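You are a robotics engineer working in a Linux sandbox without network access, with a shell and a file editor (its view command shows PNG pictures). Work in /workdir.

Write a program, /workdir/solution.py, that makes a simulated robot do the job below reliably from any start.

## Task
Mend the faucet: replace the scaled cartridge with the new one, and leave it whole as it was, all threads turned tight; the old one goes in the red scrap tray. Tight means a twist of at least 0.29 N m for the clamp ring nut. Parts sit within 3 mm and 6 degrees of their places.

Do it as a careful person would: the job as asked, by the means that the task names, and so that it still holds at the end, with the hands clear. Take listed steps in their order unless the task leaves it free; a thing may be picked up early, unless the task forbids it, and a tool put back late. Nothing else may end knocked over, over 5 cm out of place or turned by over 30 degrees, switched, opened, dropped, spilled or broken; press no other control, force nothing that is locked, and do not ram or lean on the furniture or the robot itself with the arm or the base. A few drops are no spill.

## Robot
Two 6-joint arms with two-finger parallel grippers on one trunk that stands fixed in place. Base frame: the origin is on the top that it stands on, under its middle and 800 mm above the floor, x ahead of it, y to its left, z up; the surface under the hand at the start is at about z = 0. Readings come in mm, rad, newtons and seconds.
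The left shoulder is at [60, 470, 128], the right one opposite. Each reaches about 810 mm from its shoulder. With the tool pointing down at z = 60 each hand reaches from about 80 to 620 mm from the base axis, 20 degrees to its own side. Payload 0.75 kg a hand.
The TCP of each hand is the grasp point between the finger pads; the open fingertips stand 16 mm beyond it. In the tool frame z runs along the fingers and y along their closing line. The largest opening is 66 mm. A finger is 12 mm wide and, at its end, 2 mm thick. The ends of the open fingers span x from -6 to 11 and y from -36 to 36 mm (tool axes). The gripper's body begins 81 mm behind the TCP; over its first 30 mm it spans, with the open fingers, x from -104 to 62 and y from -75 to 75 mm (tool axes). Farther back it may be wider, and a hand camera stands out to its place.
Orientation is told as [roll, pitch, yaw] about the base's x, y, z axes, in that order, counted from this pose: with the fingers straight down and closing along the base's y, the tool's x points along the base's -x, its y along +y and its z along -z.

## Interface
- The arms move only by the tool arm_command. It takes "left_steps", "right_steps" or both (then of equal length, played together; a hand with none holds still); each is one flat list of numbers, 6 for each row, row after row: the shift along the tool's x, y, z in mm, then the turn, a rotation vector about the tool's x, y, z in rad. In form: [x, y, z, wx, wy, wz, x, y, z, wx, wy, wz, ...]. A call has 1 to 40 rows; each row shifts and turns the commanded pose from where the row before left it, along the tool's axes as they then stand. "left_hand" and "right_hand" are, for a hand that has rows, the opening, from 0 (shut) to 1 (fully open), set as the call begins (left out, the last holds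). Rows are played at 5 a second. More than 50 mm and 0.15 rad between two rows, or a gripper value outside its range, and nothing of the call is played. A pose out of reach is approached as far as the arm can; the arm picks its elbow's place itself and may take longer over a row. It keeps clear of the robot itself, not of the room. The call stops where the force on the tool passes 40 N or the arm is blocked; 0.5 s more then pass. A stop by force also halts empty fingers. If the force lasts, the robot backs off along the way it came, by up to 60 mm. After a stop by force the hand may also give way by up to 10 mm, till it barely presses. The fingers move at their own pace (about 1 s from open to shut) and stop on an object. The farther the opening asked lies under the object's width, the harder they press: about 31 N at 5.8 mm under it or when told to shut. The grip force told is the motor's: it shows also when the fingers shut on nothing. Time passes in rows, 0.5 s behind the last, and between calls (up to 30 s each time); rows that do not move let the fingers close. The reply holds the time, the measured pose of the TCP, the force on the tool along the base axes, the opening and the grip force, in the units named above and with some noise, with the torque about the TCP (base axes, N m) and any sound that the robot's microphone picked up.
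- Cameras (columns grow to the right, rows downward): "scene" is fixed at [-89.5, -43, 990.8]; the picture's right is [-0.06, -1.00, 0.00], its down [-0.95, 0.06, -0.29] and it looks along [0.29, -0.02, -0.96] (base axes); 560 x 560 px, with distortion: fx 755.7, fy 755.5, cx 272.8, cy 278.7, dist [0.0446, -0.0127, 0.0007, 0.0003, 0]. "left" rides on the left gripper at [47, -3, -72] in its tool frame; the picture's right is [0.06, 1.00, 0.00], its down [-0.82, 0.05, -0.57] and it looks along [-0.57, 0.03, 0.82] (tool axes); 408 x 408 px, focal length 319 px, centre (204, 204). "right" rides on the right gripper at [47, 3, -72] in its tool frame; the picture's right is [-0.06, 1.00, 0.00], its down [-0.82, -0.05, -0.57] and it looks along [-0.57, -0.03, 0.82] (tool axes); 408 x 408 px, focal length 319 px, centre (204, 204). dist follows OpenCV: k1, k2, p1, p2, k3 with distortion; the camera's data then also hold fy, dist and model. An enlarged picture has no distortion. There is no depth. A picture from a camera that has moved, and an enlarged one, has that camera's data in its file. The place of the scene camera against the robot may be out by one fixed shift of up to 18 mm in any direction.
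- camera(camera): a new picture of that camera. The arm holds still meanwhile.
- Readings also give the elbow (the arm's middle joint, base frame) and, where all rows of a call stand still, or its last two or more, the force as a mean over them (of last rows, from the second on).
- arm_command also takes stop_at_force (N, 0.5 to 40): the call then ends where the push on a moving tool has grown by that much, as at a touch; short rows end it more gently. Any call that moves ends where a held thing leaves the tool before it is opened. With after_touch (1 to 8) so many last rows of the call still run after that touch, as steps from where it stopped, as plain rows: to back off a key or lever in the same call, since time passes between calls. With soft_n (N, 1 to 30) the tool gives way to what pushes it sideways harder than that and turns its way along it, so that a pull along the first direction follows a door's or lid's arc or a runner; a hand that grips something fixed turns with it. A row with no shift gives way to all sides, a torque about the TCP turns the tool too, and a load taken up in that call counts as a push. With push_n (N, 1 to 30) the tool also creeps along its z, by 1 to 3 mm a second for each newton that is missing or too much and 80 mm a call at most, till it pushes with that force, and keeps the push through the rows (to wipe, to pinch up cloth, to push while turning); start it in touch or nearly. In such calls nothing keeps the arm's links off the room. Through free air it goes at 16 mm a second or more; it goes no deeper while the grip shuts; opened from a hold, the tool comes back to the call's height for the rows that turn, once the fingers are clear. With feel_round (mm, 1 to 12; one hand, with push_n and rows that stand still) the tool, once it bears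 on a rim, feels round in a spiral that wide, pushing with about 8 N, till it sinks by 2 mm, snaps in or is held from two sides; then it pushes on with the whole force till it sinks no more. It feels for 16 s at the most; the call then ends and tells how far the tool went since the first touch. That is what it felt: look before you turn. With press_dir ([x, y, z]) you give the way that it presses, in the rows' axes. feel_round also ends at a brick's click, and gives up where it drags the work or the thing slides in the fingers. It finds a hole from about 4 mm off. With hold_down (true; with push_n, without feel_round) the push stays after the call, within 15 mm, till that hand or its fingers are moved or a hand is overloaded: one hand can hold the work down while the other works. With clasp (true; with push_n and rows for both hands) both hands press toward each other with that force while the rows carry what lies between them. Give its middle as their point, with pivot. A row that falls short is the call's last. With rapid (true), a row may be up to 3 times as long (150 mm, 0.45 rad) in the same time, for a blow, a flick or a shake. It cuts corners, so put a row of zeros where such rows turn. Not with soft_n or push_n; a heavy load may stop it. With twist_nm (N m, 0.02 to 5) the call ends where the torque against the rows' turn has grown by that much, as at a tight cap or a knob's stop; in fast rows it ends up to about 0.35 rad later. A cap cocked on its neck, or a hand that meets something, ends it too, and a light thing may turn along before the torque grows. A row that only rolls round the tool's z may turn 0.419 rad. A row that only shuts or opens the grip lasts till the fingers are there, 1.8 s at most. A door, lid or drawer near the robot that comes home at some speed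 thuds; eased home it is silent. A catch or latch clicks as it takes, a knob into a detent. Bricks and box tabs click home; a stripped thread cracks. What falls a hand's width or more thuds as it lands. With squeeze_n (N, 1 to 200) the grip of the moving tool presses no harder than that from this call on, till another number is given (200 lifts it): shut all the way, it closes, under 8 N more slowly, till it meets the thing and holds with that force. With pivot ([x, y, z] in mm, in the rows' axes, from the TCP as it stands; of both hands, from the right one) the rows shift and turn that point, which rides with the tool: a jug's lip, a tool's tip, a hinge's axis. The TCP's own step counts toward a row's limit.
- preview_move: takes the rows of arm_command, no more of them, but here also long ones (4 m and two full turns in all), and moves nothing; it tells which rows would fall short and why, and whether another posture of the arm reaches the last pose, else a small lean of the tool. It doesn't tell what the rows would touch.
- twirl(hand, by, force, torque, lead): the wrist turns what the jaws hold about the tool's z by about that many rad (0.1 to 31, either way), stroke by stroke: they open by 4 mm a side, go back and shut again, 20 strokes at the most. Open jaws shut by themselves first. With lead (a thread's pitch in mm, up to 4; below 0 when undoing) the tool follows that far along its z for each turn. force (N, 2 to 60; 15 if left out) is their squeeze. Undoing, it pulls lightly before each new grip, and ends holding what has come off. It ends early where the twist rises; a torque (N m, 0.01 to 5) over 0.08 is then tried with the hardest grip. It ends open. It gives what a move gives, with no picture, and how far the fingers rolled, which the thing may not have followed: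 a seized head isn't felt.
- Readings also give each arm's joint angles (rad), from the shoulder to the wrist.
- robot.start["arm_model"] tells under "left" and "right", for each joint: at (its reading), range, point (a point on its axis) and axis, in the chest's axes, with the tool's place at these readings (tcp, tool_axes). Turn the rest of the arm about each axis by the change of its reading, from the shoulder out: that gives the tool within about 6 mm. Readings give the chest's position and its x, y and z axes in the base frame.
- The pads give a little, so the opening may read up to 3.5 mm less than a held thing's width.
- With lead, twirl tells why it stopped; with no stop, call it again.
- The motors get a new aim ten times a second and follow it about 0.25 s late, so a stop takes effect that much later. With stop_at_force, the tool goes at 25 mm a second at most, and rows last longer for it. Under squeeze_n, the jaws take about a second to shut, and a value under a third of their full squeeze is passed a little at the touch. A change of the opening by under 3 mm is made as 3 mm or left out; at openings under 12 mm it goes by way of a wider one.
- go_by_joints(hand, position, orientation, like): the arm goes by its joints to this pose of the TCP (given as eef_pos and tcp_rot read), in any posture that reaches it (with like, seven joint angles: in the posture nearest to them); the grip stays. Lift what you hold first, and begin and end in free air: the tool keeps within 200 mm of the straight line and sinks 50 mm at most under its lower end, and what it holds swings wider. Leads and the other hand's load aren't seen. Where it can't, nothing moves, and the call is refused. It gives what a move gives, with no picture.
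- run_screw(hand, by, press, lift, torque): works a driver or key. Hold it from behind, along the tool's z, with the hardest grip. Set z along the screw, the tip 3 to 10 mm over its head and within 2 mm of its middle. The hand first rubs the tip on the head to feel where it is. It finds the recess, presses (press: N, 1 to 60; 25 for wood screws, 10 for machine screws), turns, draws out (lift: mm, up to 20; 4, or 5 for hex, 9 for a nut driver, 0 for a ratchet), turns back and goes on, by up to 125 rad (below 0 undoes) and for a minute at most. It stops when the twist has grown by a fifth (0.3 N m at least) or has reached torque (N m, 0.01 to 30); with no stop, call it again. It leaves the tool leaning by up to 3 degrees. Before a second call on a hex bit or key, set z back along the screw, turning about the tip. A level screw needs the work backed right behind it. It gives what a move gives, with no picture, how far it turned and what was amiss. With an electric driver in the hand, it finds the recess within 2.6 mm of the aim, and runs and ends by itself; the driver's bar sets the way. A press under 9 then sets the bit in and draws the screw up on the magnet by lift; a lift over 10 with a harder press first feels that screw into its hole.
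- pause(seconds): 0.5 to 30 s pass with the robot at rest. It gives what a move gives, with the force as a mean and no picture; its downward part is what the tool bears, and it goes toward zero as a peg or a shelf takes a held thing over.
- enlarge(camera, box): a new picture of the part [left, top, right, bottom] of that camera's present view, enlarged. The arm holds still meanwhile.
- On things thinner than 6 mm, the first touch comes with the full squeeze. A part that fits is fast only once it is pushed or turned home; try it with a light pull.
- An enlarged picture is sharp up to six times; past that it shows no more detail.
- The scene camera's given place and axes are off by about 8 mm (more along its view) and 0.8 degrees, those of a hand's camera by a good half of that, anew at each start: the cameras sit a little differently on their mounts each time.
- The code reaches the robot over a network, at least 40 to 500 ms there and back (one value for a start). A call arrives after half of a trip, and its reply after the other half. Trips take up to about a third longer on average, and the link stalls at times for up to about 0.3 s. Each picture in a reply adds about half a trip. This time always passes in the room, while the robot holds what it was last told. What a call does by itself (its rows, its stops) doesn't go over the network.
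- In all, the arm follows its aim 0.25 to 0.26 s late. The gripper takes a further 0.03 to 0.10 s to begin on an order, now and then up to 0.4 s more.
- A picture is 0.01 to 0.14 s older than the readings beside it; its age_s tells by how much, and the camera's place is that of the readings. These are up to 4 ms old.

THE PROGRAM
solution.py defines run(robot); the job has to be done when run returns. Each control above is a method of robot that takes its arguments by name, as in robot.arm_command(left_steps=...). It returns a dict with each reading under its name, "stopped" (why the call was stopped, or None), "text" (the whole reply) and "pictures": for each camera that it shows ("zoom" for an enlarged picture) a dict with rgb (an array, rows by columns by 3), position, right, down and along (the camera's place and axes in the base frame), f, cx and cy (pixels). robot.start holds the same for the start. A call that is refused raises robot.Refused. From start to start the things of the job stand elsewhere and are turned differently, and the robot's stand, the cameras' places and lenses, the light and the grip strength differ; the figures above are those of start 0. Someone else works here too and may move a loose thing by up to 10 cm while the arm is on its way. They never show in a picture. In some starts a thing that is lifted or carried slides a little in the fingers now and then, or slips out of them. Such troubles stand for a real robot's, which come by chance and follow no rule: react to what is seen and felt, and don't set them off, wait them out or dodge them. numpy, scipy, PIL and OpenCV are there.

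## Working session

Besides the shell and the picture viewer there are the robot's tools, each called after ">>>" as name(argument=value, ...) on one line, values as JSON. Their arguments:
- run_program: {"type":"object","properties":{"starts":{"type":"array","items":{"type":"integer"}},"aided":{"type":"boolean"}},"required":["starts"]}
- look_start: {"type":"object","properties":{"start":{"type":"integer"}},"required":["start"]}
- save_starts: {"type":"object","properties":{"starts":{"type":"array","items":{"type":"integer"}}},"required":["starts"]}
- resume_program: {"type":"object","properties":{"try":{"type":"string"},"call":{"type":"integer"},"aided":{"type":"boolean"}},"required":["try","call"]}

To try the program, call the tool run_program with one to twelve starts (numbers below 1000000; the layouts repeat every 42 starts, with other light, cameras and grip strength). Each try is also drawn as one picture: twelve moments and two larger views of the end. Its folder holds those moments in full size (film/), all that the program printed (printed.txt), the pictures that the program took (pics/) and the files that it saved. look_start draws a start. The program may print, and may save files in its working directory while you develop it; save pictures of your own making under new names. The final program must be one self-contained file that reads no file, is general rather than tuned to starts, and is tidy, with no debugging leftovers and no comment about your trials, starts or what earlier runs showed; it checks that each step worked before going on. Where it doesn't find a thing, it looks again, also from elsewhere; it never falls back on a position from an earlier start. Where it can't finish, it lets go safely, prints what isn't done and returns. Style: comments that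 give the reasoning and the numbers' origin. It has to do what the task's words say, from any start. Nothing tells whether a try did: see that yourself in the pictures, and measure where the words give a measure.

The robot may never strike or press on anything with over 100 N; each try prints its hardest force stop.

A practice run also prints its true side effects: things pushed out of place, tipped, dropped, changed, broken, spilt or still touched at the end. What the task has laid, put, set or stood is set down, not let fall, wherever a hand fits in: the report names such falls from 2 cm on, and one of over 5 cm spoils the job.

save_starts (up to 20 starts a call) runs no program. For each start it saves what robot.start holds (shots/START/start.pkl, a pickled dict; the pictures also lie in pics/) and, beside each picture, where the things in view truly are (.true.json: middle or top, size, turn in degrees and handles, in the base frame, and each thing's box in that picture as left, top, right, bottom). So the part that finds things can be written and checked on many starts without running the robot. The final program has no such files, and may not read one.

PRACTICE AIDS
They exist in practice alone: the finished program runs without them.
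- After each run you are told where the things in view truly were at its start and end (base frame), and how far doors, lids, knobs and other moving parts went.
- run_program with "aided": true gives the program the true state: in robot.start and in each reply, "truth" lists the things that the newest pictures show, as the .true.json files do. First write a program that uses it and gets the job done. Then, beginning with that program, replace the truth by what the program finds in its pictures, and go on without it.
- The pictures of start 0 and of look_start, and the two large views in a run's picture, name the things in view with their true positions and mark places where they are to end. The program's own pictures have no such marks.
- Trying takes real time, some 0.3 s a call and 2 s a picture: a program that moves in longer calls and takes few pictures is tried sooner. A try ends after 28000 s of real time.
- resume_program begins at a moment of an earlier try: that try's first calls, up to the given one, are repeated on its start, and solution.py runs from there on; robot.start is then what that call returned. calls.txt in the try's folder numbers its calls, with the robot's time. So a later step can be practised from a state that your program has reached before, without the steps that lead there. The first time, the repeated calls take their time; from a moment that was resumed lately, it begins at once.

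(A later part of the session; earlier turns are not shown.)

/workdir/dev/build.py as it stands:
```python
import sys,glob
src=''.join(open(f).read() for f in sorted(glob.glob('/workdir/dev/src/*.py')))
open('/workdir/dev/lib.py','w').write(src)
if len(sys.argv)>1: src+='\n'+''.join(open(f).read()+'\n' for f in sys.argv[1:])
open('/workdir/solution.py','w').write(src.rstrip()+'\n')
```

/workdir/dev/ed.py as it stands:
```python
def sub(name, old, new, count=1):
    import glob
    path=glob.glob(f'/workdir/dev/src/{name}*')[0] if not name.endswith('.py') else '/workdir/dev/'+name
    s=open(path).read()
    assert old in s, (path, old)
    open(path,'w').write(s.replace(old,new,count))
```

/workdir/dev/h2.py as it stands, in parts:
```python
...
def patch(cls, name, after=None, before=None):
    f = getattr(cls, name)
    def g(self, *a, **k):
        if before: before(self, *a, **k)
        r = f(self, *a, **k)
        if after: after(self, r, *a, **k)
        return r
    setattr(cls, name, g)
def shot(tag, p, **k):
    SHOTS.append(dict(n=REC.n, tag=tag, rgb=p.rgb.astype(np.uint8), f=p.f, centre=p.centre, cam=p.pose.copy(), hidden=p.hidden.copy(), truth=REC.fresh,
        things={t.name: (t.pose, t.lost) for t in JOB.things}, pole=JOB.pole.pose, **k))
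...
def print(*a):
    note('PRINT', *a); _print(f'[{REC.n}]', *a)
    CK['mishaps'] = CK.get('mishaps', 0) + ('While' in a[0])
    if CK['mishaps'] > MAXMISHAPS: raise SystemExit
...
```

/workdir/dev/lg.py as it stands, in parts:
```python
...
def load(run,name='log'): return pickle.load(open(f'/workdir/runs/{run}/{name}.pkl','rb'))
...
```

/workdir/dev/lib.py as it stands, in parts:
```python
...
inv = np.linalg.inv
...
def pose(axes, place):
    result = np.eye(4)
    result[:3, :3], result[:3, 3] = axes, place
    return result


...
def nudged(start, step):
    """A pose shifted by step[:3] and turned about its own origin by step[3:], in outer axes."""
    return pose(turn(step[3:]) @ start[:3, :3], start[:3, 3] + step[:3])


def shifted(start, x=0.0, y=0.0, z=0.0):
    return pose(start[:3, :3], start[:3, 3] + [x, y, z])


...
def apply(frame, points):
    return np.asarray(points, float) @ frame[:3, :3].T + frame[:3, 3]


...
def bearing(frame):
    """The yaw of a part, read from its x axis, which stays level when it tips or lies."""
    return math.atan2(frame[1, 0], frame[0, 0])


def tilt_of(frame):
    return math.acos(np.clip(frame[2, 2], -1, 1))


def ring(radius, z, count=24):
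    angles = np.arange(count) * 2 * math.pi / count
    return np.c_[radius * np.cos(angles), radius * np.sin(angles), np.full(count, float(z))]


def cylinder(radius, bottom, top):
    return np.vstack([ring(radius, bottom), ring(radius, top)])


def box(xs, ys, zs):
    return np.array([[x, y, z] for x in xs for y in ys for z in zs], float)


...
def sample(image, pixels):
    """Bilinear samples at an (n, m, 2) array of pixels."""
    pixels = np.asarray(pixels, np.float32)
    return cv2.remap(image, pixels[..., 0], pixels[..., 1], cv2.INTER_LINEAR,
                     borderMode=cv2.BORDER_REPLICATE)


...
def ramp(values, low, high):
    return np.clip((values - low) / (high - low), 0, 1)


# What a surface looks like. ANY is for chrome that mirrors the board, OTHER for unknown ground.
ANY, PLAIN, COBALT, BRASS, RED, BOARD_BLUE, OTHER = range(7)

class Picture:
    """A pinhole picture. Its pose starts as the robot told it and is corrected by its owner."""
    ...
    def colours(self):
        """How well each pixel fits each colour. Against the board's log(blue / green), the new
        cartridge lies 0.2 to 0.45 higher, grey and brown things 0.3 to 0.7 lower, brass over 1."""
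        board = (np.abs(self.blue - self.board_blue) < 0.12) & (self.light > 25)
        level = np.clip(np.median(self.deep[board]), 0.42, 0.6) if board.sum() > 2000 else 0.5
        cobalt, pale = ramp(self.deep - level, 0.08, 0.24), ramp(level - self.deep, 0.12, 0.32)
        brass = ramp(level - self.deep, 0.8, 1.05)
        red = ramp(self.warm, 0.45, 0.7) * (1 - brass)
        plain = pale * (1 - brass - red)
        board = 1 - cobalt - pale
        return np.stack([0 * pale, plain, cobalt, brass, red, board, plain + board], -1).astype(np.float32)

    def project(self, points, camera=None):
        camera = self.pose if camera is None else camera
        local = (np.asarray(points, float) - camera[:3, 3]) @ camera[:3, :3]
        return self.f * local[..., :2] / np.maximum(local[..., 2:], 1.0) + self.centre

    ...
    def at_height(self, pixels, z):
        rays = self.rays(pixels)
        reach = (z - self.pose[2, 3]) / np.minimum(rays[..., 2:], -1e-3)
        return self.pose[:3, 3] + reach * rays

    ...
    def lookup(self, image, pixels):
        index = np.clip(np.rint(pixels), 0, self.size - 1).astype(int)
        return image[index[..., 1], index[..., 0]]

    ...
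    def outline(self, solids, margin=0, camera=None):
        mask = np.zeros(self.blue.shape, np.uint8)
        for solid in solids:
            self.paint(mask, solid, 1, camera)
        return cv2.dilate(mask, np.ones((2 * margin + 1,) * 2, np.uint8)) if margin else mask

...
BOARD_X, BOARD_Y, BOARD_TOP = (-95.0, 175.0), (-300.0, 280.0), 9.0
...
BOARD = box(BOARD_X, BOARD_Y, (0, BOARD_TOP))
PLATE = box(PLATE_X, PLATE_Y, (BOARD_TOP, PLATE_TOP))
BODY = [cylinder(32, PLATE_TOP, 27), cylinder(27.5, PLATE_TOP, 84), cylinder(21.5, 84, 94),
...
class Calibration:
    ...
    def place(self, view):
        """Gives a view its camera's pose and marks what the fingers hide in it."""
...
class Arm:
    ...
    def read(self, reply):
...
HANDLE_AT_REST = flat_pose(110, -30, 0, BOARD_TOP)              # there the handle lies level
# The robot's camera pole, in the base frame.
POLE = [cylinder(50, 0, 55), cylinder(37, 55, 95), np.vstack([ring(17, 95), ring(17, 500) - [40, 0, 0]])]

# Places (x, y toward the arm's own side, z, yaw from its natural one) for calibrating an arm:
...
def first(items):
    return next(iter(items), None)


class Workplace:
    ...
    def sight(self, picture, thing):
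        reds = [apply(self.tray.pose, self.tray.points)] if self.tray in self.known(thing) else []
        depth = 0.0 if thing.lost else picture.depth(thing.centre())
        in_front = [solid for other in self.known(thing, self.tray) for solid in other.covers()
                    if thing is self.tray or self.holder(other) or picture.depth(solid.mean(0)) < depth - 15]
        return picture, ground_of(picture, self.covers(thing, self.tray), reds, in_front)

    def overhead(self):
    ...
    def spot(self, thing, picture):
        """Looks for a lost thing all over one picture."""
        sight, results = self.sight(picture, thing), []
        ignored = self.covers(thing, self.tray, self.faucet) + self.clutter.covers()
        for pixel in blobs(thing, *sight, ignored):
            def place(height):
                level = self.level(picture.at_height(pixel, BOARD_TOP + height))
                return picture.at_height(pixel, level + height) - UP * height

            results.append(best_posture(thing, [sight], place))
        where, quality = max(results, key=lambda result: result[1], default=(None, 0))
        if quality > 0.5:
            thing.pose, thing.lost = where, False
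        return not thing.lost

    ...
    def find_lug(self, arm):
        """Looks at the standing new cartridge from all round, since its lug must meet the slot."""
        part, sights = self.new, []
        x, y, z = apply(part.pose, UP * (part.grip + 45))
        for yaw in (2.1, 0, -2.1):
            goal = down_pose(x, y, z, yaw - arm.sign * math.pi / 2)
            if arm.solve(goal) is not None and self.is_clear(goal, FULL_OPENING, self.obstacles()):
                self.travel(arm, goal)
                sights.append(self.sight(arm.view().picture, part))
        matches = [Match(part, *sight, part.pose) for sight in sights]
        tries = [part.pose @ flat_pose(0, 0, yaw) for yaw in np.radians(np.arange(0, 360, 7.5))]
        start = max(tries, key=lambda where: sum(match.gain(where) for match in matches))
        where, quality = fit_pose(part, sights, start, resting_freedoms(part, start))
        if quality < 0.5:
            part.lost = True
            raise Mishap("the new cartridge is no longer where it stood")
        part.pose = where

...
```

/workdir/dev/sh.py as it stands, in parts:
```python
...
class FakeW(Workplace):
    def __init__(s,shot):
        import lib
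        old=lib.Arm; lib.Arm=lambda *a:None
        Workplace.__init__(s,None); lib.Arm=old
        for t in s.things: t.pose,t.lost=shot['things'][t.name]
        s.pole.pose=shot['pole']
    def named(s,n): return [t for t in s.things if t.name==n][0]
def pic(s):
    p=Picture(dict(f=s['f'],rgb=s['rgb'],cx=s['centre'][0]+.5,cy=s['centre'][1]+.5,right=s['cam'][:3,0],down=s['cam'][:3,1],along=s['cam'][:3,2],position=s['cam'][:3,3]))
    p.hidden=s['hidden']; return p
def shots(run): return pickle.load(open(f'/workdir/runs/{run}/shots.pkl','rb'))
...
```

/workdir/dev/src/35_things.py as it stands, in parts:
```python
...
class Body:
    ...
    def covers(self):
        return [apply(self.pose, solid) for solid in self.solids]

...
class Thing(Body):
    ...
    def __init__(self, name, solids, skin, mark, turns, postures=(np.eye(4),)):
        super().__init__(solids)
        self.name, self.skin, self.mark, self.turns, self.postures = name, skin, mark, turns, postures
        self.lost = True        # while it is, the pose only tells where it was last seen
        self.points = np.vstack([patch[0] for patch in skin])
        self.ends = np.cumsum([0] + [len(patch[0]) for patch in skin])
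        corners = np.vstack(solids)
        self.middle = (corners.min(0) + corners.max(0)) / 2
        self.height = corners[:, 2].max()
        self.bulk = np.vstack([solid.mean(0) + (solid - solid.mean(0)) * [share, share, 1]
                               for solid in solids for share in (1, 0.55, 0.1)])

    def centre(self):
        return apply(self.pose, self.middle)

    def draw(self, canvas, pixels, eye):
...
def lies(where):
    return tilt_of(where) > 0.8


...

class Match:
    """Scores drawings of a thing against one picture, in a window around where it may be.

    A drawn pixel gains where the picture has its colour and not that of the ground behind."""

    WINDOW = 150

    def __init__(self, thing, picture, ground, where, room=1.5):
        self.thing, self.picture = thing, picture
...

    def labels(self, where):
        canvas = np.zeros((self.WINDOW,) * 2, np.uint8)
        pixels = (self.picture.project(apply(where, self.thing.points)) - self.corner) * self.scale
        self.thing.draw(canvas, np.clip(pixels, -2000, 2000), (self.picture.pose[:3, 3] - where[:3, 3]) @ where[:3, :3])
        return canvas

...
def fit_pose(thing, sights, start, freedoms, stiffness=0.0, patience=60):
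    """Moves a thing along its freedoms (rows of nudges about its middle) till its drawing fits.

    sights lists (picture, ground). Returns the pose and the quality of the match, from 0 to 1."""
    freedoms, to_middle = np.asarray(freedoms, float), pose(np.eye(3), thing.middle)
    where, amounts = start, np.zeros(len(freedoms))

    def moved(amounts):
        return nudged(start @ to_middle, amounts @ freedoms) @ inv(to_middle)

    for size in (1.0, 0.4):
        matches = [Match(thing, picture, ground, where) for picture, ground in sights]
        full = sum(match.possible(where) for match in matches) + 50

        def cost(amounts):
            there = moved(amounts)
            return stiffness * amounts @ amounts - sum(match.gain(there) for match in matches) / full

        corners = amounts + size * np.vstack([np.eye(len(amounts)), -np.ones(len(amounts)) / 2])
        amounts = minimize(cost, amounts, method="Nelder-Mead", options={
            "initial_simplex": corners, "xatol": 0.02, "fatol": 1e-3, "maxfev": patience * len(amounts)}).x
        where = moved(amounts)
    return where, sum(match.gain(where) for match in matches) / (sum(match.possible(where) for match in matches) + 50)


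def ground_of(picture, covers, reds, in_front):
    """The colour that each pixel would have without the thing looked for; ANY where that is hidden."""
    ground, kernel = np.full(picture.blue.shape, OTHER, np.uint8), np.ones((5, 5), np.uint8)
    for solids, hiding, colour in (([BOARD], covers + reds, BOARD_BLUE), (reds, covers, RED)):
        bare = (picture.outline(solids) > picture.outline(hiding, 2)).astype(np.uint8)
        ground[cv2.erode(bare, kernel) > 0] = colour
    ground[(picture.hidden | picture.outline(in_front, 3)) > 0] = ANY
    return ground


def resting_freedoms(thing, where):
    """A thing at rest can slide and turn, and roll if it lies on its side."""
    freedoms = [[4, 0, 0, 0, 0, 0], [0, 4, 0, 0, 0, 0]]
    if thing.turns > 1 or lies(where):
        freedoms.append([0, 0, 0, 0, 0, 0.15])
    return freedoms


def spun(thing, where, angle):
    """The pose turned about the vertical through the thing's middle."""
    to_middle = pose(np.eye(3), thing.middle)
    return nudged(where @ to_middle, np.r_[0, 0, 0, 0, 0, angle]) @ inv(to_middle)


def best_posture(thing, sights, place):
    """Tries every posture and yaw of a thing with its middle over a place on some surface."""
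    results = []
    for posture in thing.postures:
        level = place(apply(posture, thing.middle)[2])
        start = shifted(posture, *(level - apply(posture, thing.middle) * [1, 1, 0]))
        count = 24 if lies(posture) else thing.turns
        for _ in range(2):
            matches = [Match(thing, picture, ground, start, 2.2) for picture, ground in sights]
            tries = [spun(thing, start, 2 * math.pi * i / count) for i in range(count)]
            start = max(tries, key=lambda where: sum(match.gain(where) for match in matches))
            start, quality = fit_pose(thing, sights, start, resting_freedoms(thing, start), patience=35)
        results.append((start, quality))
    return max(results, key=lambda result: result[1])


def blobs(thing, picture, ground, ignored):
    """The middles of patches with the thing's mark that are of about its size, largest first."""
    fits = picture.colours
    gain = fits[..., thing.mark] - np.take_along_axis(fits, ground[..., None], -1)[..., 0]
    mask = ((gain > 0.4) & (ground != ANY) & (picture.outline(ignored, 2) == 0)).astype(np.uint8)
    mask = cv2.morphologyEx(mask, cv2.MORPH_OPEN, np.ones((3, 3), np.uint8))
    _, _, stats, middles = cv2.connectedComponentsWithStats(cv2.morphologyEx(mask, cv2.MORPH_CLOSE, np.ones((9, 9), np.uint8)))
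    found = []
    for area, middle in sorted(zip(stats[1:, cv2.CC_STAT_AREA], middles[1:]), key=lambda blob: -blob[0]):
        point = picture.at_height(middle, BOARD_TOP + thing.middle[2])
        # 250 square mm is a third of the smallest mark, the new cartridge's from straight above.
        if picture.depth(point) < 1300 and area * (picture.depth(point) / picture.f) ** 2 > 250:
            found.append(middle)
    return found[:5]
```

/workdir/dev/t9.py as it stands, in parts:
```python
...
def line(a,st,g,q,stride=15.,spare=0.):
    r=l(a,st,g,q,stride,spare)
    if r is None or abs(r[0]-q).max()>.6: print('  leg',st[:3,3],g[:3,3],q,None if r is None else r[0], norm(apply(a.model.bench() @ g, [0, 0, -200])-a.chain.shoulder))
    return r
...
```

```bash
cd /workdir/dev; cat > t5.py <<'E'
from ed import sub
import re
sub('20','''ANY, PLAIN, COBALT, BRASS, RED, BOARD_BLUE, OTHER = range(7)''','''ANY, PLAIN, COBALT, BRASS, RED, BOARD_BLUE, OTHER, WOOD = range(8)''')
sub('20','''        cobalt, pale = ramp(self.deep - level, 0.08, 0.24), ramp(level - self.deep, 0.12, 0.32)
''','''        pale = np.maximum(ramp(level - self.deep, 0.12, 0.32), ramp(self.board_blue - self.blue, 0.35, 0.55))
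        cobalt = ramp(self.deep - level, 0.08, 0.24) * (1 - pale)
''')
sub('20','''        return np.stack([0 * pale, plain, cobalt, brass, red, board, plain + board], -1).astype(np.float32)
''','''        return np.stack([0 * pale, plain, cobalt, brass, red, board, plain + board, 0 * pale], -1).astype(np.float32)

    def wood(self, bare):
        """How well each pixel fits the table near it, given where that should be bare. Glare and
        shadow shift its log(blue / red) by 0.1; white lies 0.3 higher, and chrome is far darker."""
        if bare.sum() < 300:
            return np.zeros(bare.shape, np.float32)
        size = int(self.f * 130 / self.pose[2, 3] / 16) * 2 + 1         # 130 mm, at an eighth of the scale

        def above_surroundings(image):
            levels = np.clip(np.where(bare, image - np.median(image[bare]), 0)[4::8, 4::8] * 100 + 128, 0, 255)
            local = cv2.resize(cv2.medianBlur(levels.astype(np.uint8), min(size, 31)).astype(np.float32), bare.shape)
            return image - np.median(image[bare]) - (local - 128) / 100

        return bare * (1 - ramp(above_surroundings(self.blue), 0.1, 0.24)) * ramp(above_surroundings(np.log(self.light)), -1.1, -0.7)
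''')
s=open('src/35_things.py').read()
a=s.index('class Match:'); b=s.index('    def labels(self, where):')
s=s[:a]+'''class Sight:
    """A picture, with what each pixel says for each colour of a thing that is looked for.

    A pixel gains where it has that colour, and loses where it has that of the ground behind.
    covers are the known things, reds the tray, and in_front what may hide the thing."""

    def __init__(self, picture, covers, reds, in_front):
        ground = np.full(picture.blue.shape, OTHER, np.uint8)
        for solids, hiding, colour in (([TABLE], covers + reds + [BOARD], WOOD), ([BOARD], covers + reds, BOARD_BLUE),
                                       (reds, covers, RED)):
            bare = (picture.outline(solids) > picture.outline(hiding, 2)).astype(np.uint8)
            ground[cv2.erode(bare, np.ones((5, 5), np.uint8)) > 0] = colour
        ground[(picture.hidden | picture.outline(in_front, 3)) > 0] = ANY
        fits = picture.colours.copy()
        fits[..., WOOD] = fits[..., PLAIN] * picture.wood(ground == WOOD)
        fits[..., PLAIN] -= fits[..., WOOD]
        self.picture = picture
        self.telling = (ground != ANY)[..., None] & (np.arange(RED + 1) != ANY)
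        self.telling[..., PLAIN] &= ground != OTHER
        self.gains = (fits[..., :RED + 1] - np.take_along_axis(fits, ground[..., None], -1)) * (ground != ANY)[..., None]
        self.gains[..., ANY] = 0


class Match:
    """Scores drawings of a thing against one sight, in a window around where it may be."""

    WINDOW = 150

    def __init__(self, thing, sight, where, room=1.5):
        self.thing, self.picture = thing, sight.picture
        pixels = self.picture.project(apply(where, thing.points))
        low, high = np.clip([pixels.min(0), pixels.max(0)], -40, self.picture.size + 40)
        span = room * (high - low).max() + 8
        self.corner, self.scale = (low + high - span) / 2, self.WINDOW / span
        grid = self.corner + np.stack(np.meshgrid(*[np.arange(self.WINDOW)] * 2), -1) / self.scale
        inside = self.picture.inside(grid, 1)[..., None]
        self.telling = self.picture.lookup(sight.telling, grid) & inside
        self.gains = np.stack([sample(sight.gains[..., colour], grid) for colour in range(RED + 1)], -1) * self.telling
        self.index = np.arange(self.WINDOW ** 2) * (RED + 1)

'''+s[b:]
a=s.index('def ground_of('); b=s.index('def resting_freedoms')
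s=s[:a]+s[b:]
s=s.replace('''    sights lists (picture, ground). Returns the pose and the quality of the match, from 0 to 1."""''','''    Returns the pose and the quality of the match, from 0 to 1."""''')
s=s.replace('[Match(thing, picture, ground, where) for picture, ground in sights]','[Match(thing, sight, where) for sight in sights]')
s=s.replace('[Match(thing, picture, ground, start, 2.2) for picture, ground in sights]','[Match(thing, sight, start, 2.2) for sight in sights]')
a=s.index('def blobs(')
s=s[:a]+'''def blobs(thing, sight, ignored):
    """The middles of patches with the thing's mark that are of about its size, largest first."""
    picture = sight.picture
    mask = (sight.gains[..., thing.mark] > 0.4) & sight.telling[..., thing.mark] & (picture.outline(ignored, 2) == 0)
    mask = cv2.morphologyEx(mask.astype(np.uint8), cv2.MORPH_OPEN, np.ones((3, 3), np.uint8))
    mask = cv2.morphologyEx(mask, cv2.MORPH_CLOSE, np.ones((9, 9), np.uint8))
    _, _, stats, middles = cv2.connectedComponentsWithStats(mask)
    found = []
    for area, middle in sorted(zip(stats[1:, cv2.CC_STAT_AREA], middles[1:]), key=lambda blob: -blob[0]):
        depth = picture.depth(picture.at_height(middle, BOARD_TOP + thing.middle[2]))
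        # 250 square mm is a third of the smallest mark, the new cartridge's from straight above.
        if depth < 1300 and 250 < area * (depth / picture.f) ** 2 < 2 * np.ptp(thing.points, axis=0).max() ** 2:
            found.append(middle)
    return found[:5]
'''
open('src/35_things.py','w').write(s)
sub('30','''PLATE = box(''','''TABLE = box((-260, 200), (-420, 420), [0])      # as far as a thing from the board can get
PLATE = box(''')
sub('55','''        return picture, ground_of(picture, self.covers(thing, self.tray), reds, in_front)
''','''        fixtures = self.pole.covers() + self.clutter.covers()
        return Sight(picture, self.covers(thing, self.tray) + fixtures, reds, in_front)
''')
sub('55','blobs(thing, *sight, ignored)','blobs(thing, sight, ignored)')
sub('55','Match(part, *sight, part.pose)','Match(part, sight, part.pose)')
sub('55','''# The robot's camera pole, in the base frame.
POLE = [cylinder(50, 0, 55), cylinder(37, 55, 95), np.vstack([ring(17, 95), ring(17, 500) - [40, 0, 0]])]
''','''# The robot's camera pole and the feet of its arms, in the base frame.
POLE = [cylinder(50, 0, 55), cylinder(37, 55, 95), np.vstack([ring(17, 95), ring(17, 500) - [40, 0, 0]])]
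POLE += [cylinder(105, 0, 60) + [60, y, 0] for y in (-470, 470)]
''')
E
python3 t5.py; python3 build.py; cat > t10.py <<'E'
from sh import *
def sightim(S,c=PLAIN):
    g=S.gains[...,c]*S.telling[...,c]; im=np.stack([g<0,g*0,g>0],-1)*np.abs(g)[...,None]*255
    im[~S.telling[...,c]]=90
    return im.astype(np.uint8)
def test(run,ns,name=None,show=True):
    ims=[]; seen=set()
    for s in shots(run):
        if s['n'] in ns and s['n'] not in seen:
            seen.add(s['n']); p=pic(s); W=FakeW(s); th=W.named(name or s['tag'].split(' ',1)[-1]); th.lost=True
            import lib; old=lib.best_posture; res=[]
            def bp(*a): r=old(*a); res.append(r); return r
            lib.best_posture=bp; S=W.sight(p,th); ok=W.spot(th,p); lib.best_posture=old
            t=s['truth'].get({'handle':'faucet handle','scrap tray':'red scrap tray','faucet':'faucet body'}.get(th.name,th.name))
            o=np.round(inv(W.pole.pose)[:2,3]/50)*50
            print(run,s['n'],th.name,ok,[f'{q:.2f}' for _,q in res],(th.centre(),round(bearing(th.pose)*57.3),round(tilt_of(th.pose)*57.3)) if ok else '', 'true',t and (np.array(t['centre'])-[*o,0],t['yaw']+90,t['tilt']))
            ims+=[cv2.resize(draw(p,th,th.pose if ok else None,txt=f"{s['n']} {th.name}"),(380,380)),cv2.resize(sightim(S),(380,380))]
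    return ims
if __name__=='__main__':
    grid(test('029_start0',(40,199,201,266),'new cartridge'),4)
E
python3 t10.py
```

```text
Traceback (most recent call last):
  File "/workdir/dev/t10.py", line 20, in <module>
    grid(test('029_start0',(40,199,201,266),'new cartridge'),4)
         ~~~~^^^^^^^^^^^^^^^^^^^^^^^^^^^^^^^^^^^^^^^^^^^^^^^
  File "/workdir/dev/t10.py", line 13, in test
    lib.best_posture=bp; S=W.sight(p,th); ok=W.spot(th,p); lib.best_posture=old
                           ~~~~~~~^^^^^^
  File "/workdir/dev/lib.py", line 1386, in sight
    if thing is self.tray or self.holder(other) or picture.depth(solid.mean(0)) < depth - 15]
                             ~~~~~~~~~~~^^^^^^^
  File "/workdir/dev/lib.py", line 1200, in holder
    return first(arm for arm in self.arms if arm.load is part)
  File "/workdir/dev/lib.py", line 1175, in first
    return next(iter(items), None)
  File "/workdir/dev/lib.py", line 1200, in <genexpr>
    return first(arm for arm in self.arms if arm.load is part)
                                             ^^^^^^^^
AttributeError: 'NoneType' object has no attribute 'load'
```

View /workdir/dev/a.png

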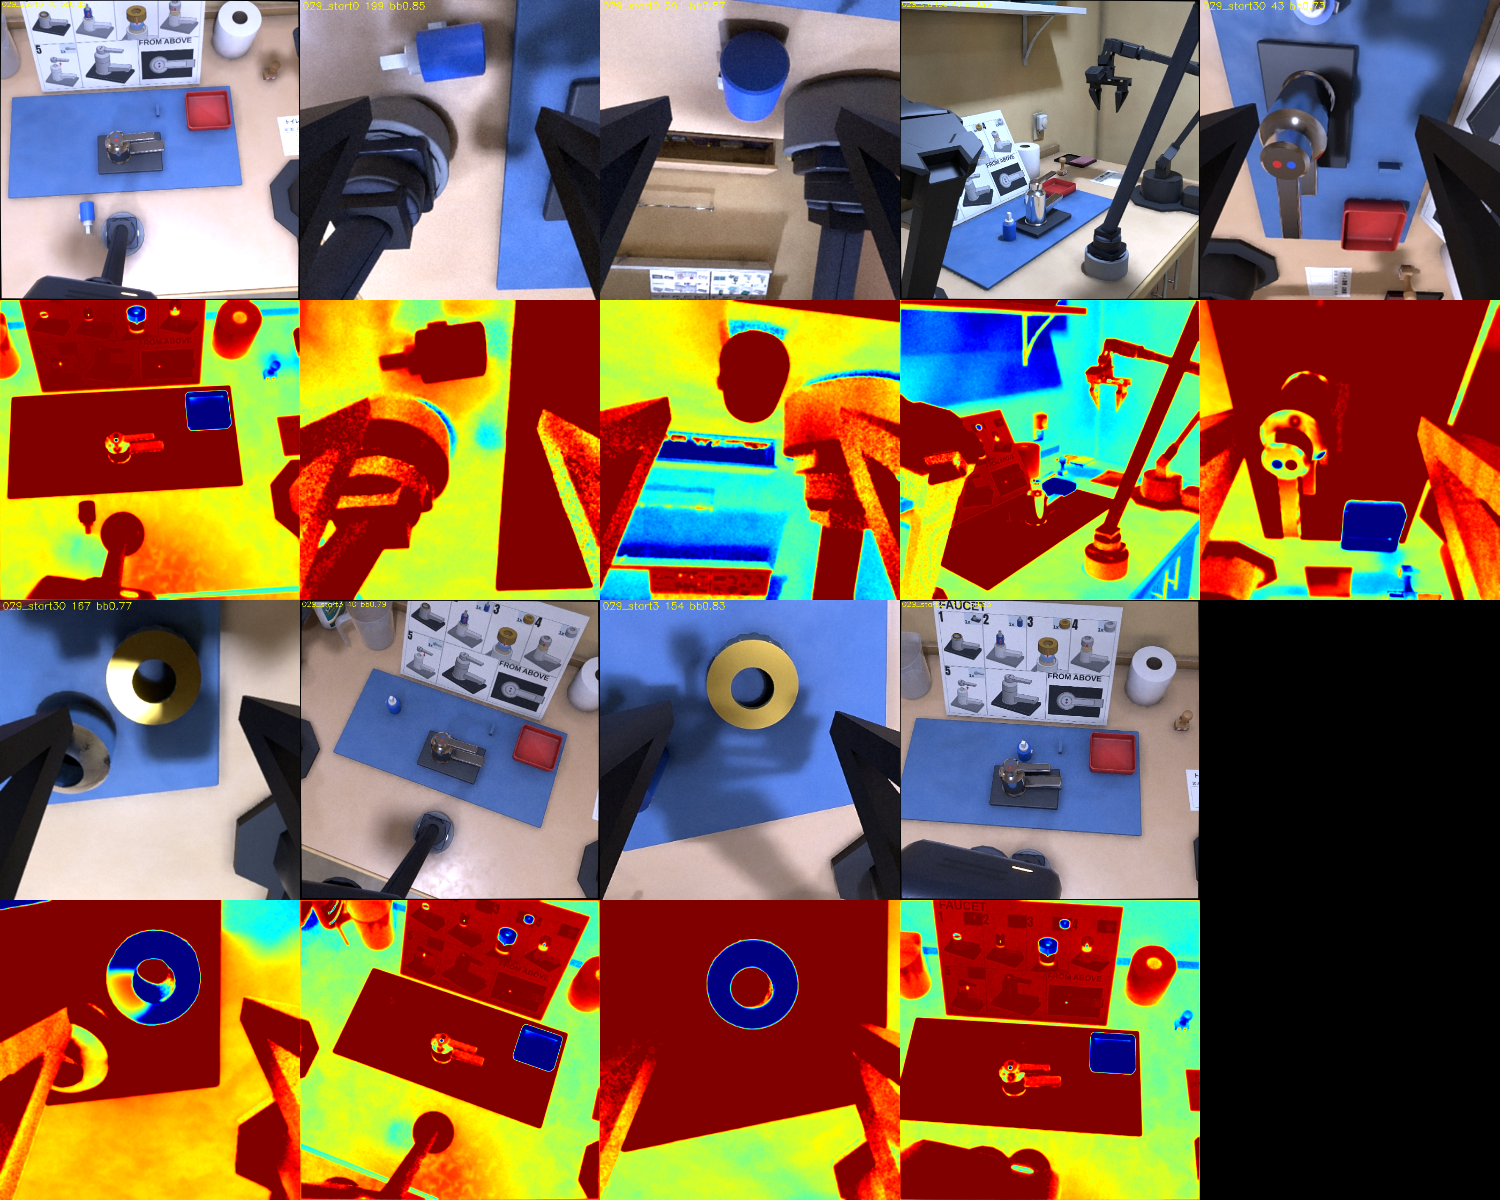

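```bash
cd /workdir/dev; python3 - <<'E'
from ed import sub
sub('sh.py',"        s.pole.pose=shot['pole']\n","        s.pole.pose=shot['pole']; s.arms=[]\n")
E
python3 t10.py
```

```text
029_start0 40 new cartridge True ['0.50'] (array([-128.19,   83.63,   17.4 ]), 87, 90) true (array([-156.,   85.,   17.]), 183.0, 90)
029_start0 199 new cartridge True ['0.59'] (array([-128.33,   83.85,   17.4 ]), 94, 90) true (array([-156.,   85.,   17.]), 183.0, 90)
029_start0 201 new cartridge False ['0.45']  true (array([-156.,   85.,   17.]), 183.0, 90)
029_start0 266 new cartridge True ['0.59'] (array([-127.64,   83.15,   17.4 ]), 93, 90) true (array([-156.,   85.,   17.]), 183.0, 90)
```

```bash
cd /workdir/dev; cat > t5.py <<'E'
from ed import sub
s=open('src/35_things.py').read()
a=s.index('def spun('); b=s.index('def blobs(')
s=s[:a]+'''def spun(thing, where, angle):
    """The pose turned about the vertical through the thing's mark."""
    to_mark = pose(np.eye(3), thing.marked)
    return nudged(where @ to_mark, np.r_[0, 0, 0, 0, 0, angle]) @ inv(to_mark)


def best_posture(thing, sight, place):
    """Tries every posture and yaw of a thing. place(height) is the ground under a mark that high."""
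    results = []
    for posture in thing.postures:
        mark = apply(posture, thing.marked)
        start = shifted(posture, *(place(mark[2]) - mark * [1, 1, 0]))
        count = 24 if lies(posture) else thing.turns
        for _ in range(2):
            match = Match(thing, sight, start, 2.2)
            start = max((spun(thing, start, 2 * math.pi * i / count) for i in range(count)), key=match.gain)
            start, quality = fit_pose(thing, [sight], start, resting_freedoms(thing, start), patience=35)
        results.append((start, quality))
    return max(results, key=lambda result: result[1])


'''+s[b:]
s=s.replace('''        self.height = corners[:, 2].max()
''','''        self.marked = np.mean([patch[0].mean(0) for patch in skin if patch[1] == mark][:2], 0)
''')
open('src/35_things.py','w').write(s)
sub('55','best_posture(thing, [sight], place)','best_posture(thing, sight, place)')
E
python3 t5.py; grep -n '\.height' src/*; python3 build.py; python3 t10.py
```

```text
029_start0 40 new cartridge True ['0.74'] (array([-156.25,   84.21,   17.4 ]), -88, 90) true (array([-156.,   85.,   17.]), 183.0, 90)
029_start0 199 new cartridge True ['0.88'] (array([-156.49,   81.68,   17.4 ]), -87, 90) true (array([-156.,   85.,   17.]), 183.0, 90)
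029_start0 201 new cartridge True ['0.70'] (array([-156.92,   81.75,   17.4 ]), -86, 90) true (array([-156.,   85.,   17.]), 183.0, 90)
029_start0 266 new cartridge True ['0.88'] (array([-156.47,   81.37,   17.4 ]), -87, 90) true (array([-156.,   85.,   17.]), 183.0, 90)
```

View /workdir/dev/a.png

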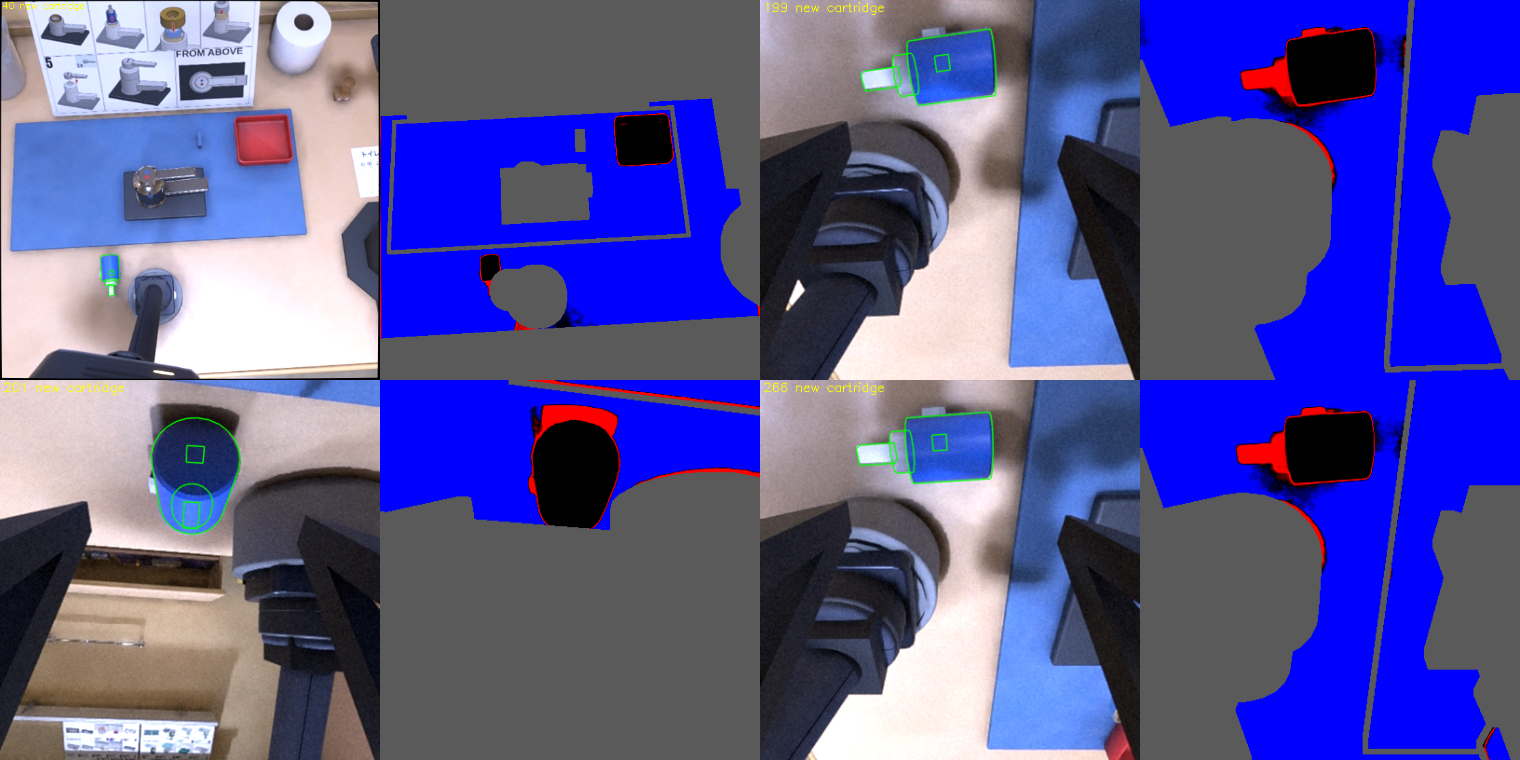

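```bash
cd /workdir/dev; cat > t11.py <<'E'
from sh import *
ims=[]
for st in (30,28,0,3,5,7,9,12):
    S=pickle.load(open(f'/workdir/shots/{st}/start.pkl','rb')); p=Picture(S['pictures']['scene'])
    im=draw(p,txt=f'{st} {p.pose[:3,3].round()}')
    for dx,c in ((0,(0,0,255)),(-40,(0,255,0)),(-100,(0,255,255)),(-160,(255,0,255))):
        a,b=p.project(np.array([[0,0,95],[dx,0,500.]])); cv2.line(im,tuple(a.astype(int).tolist()),tuple(b.astype(int).tolist()),c,1)
    ims.append(cv2.resize(im,(400,400)))
grid(ims,4)
E
python3 t11.py
```

```text
(no output)
```

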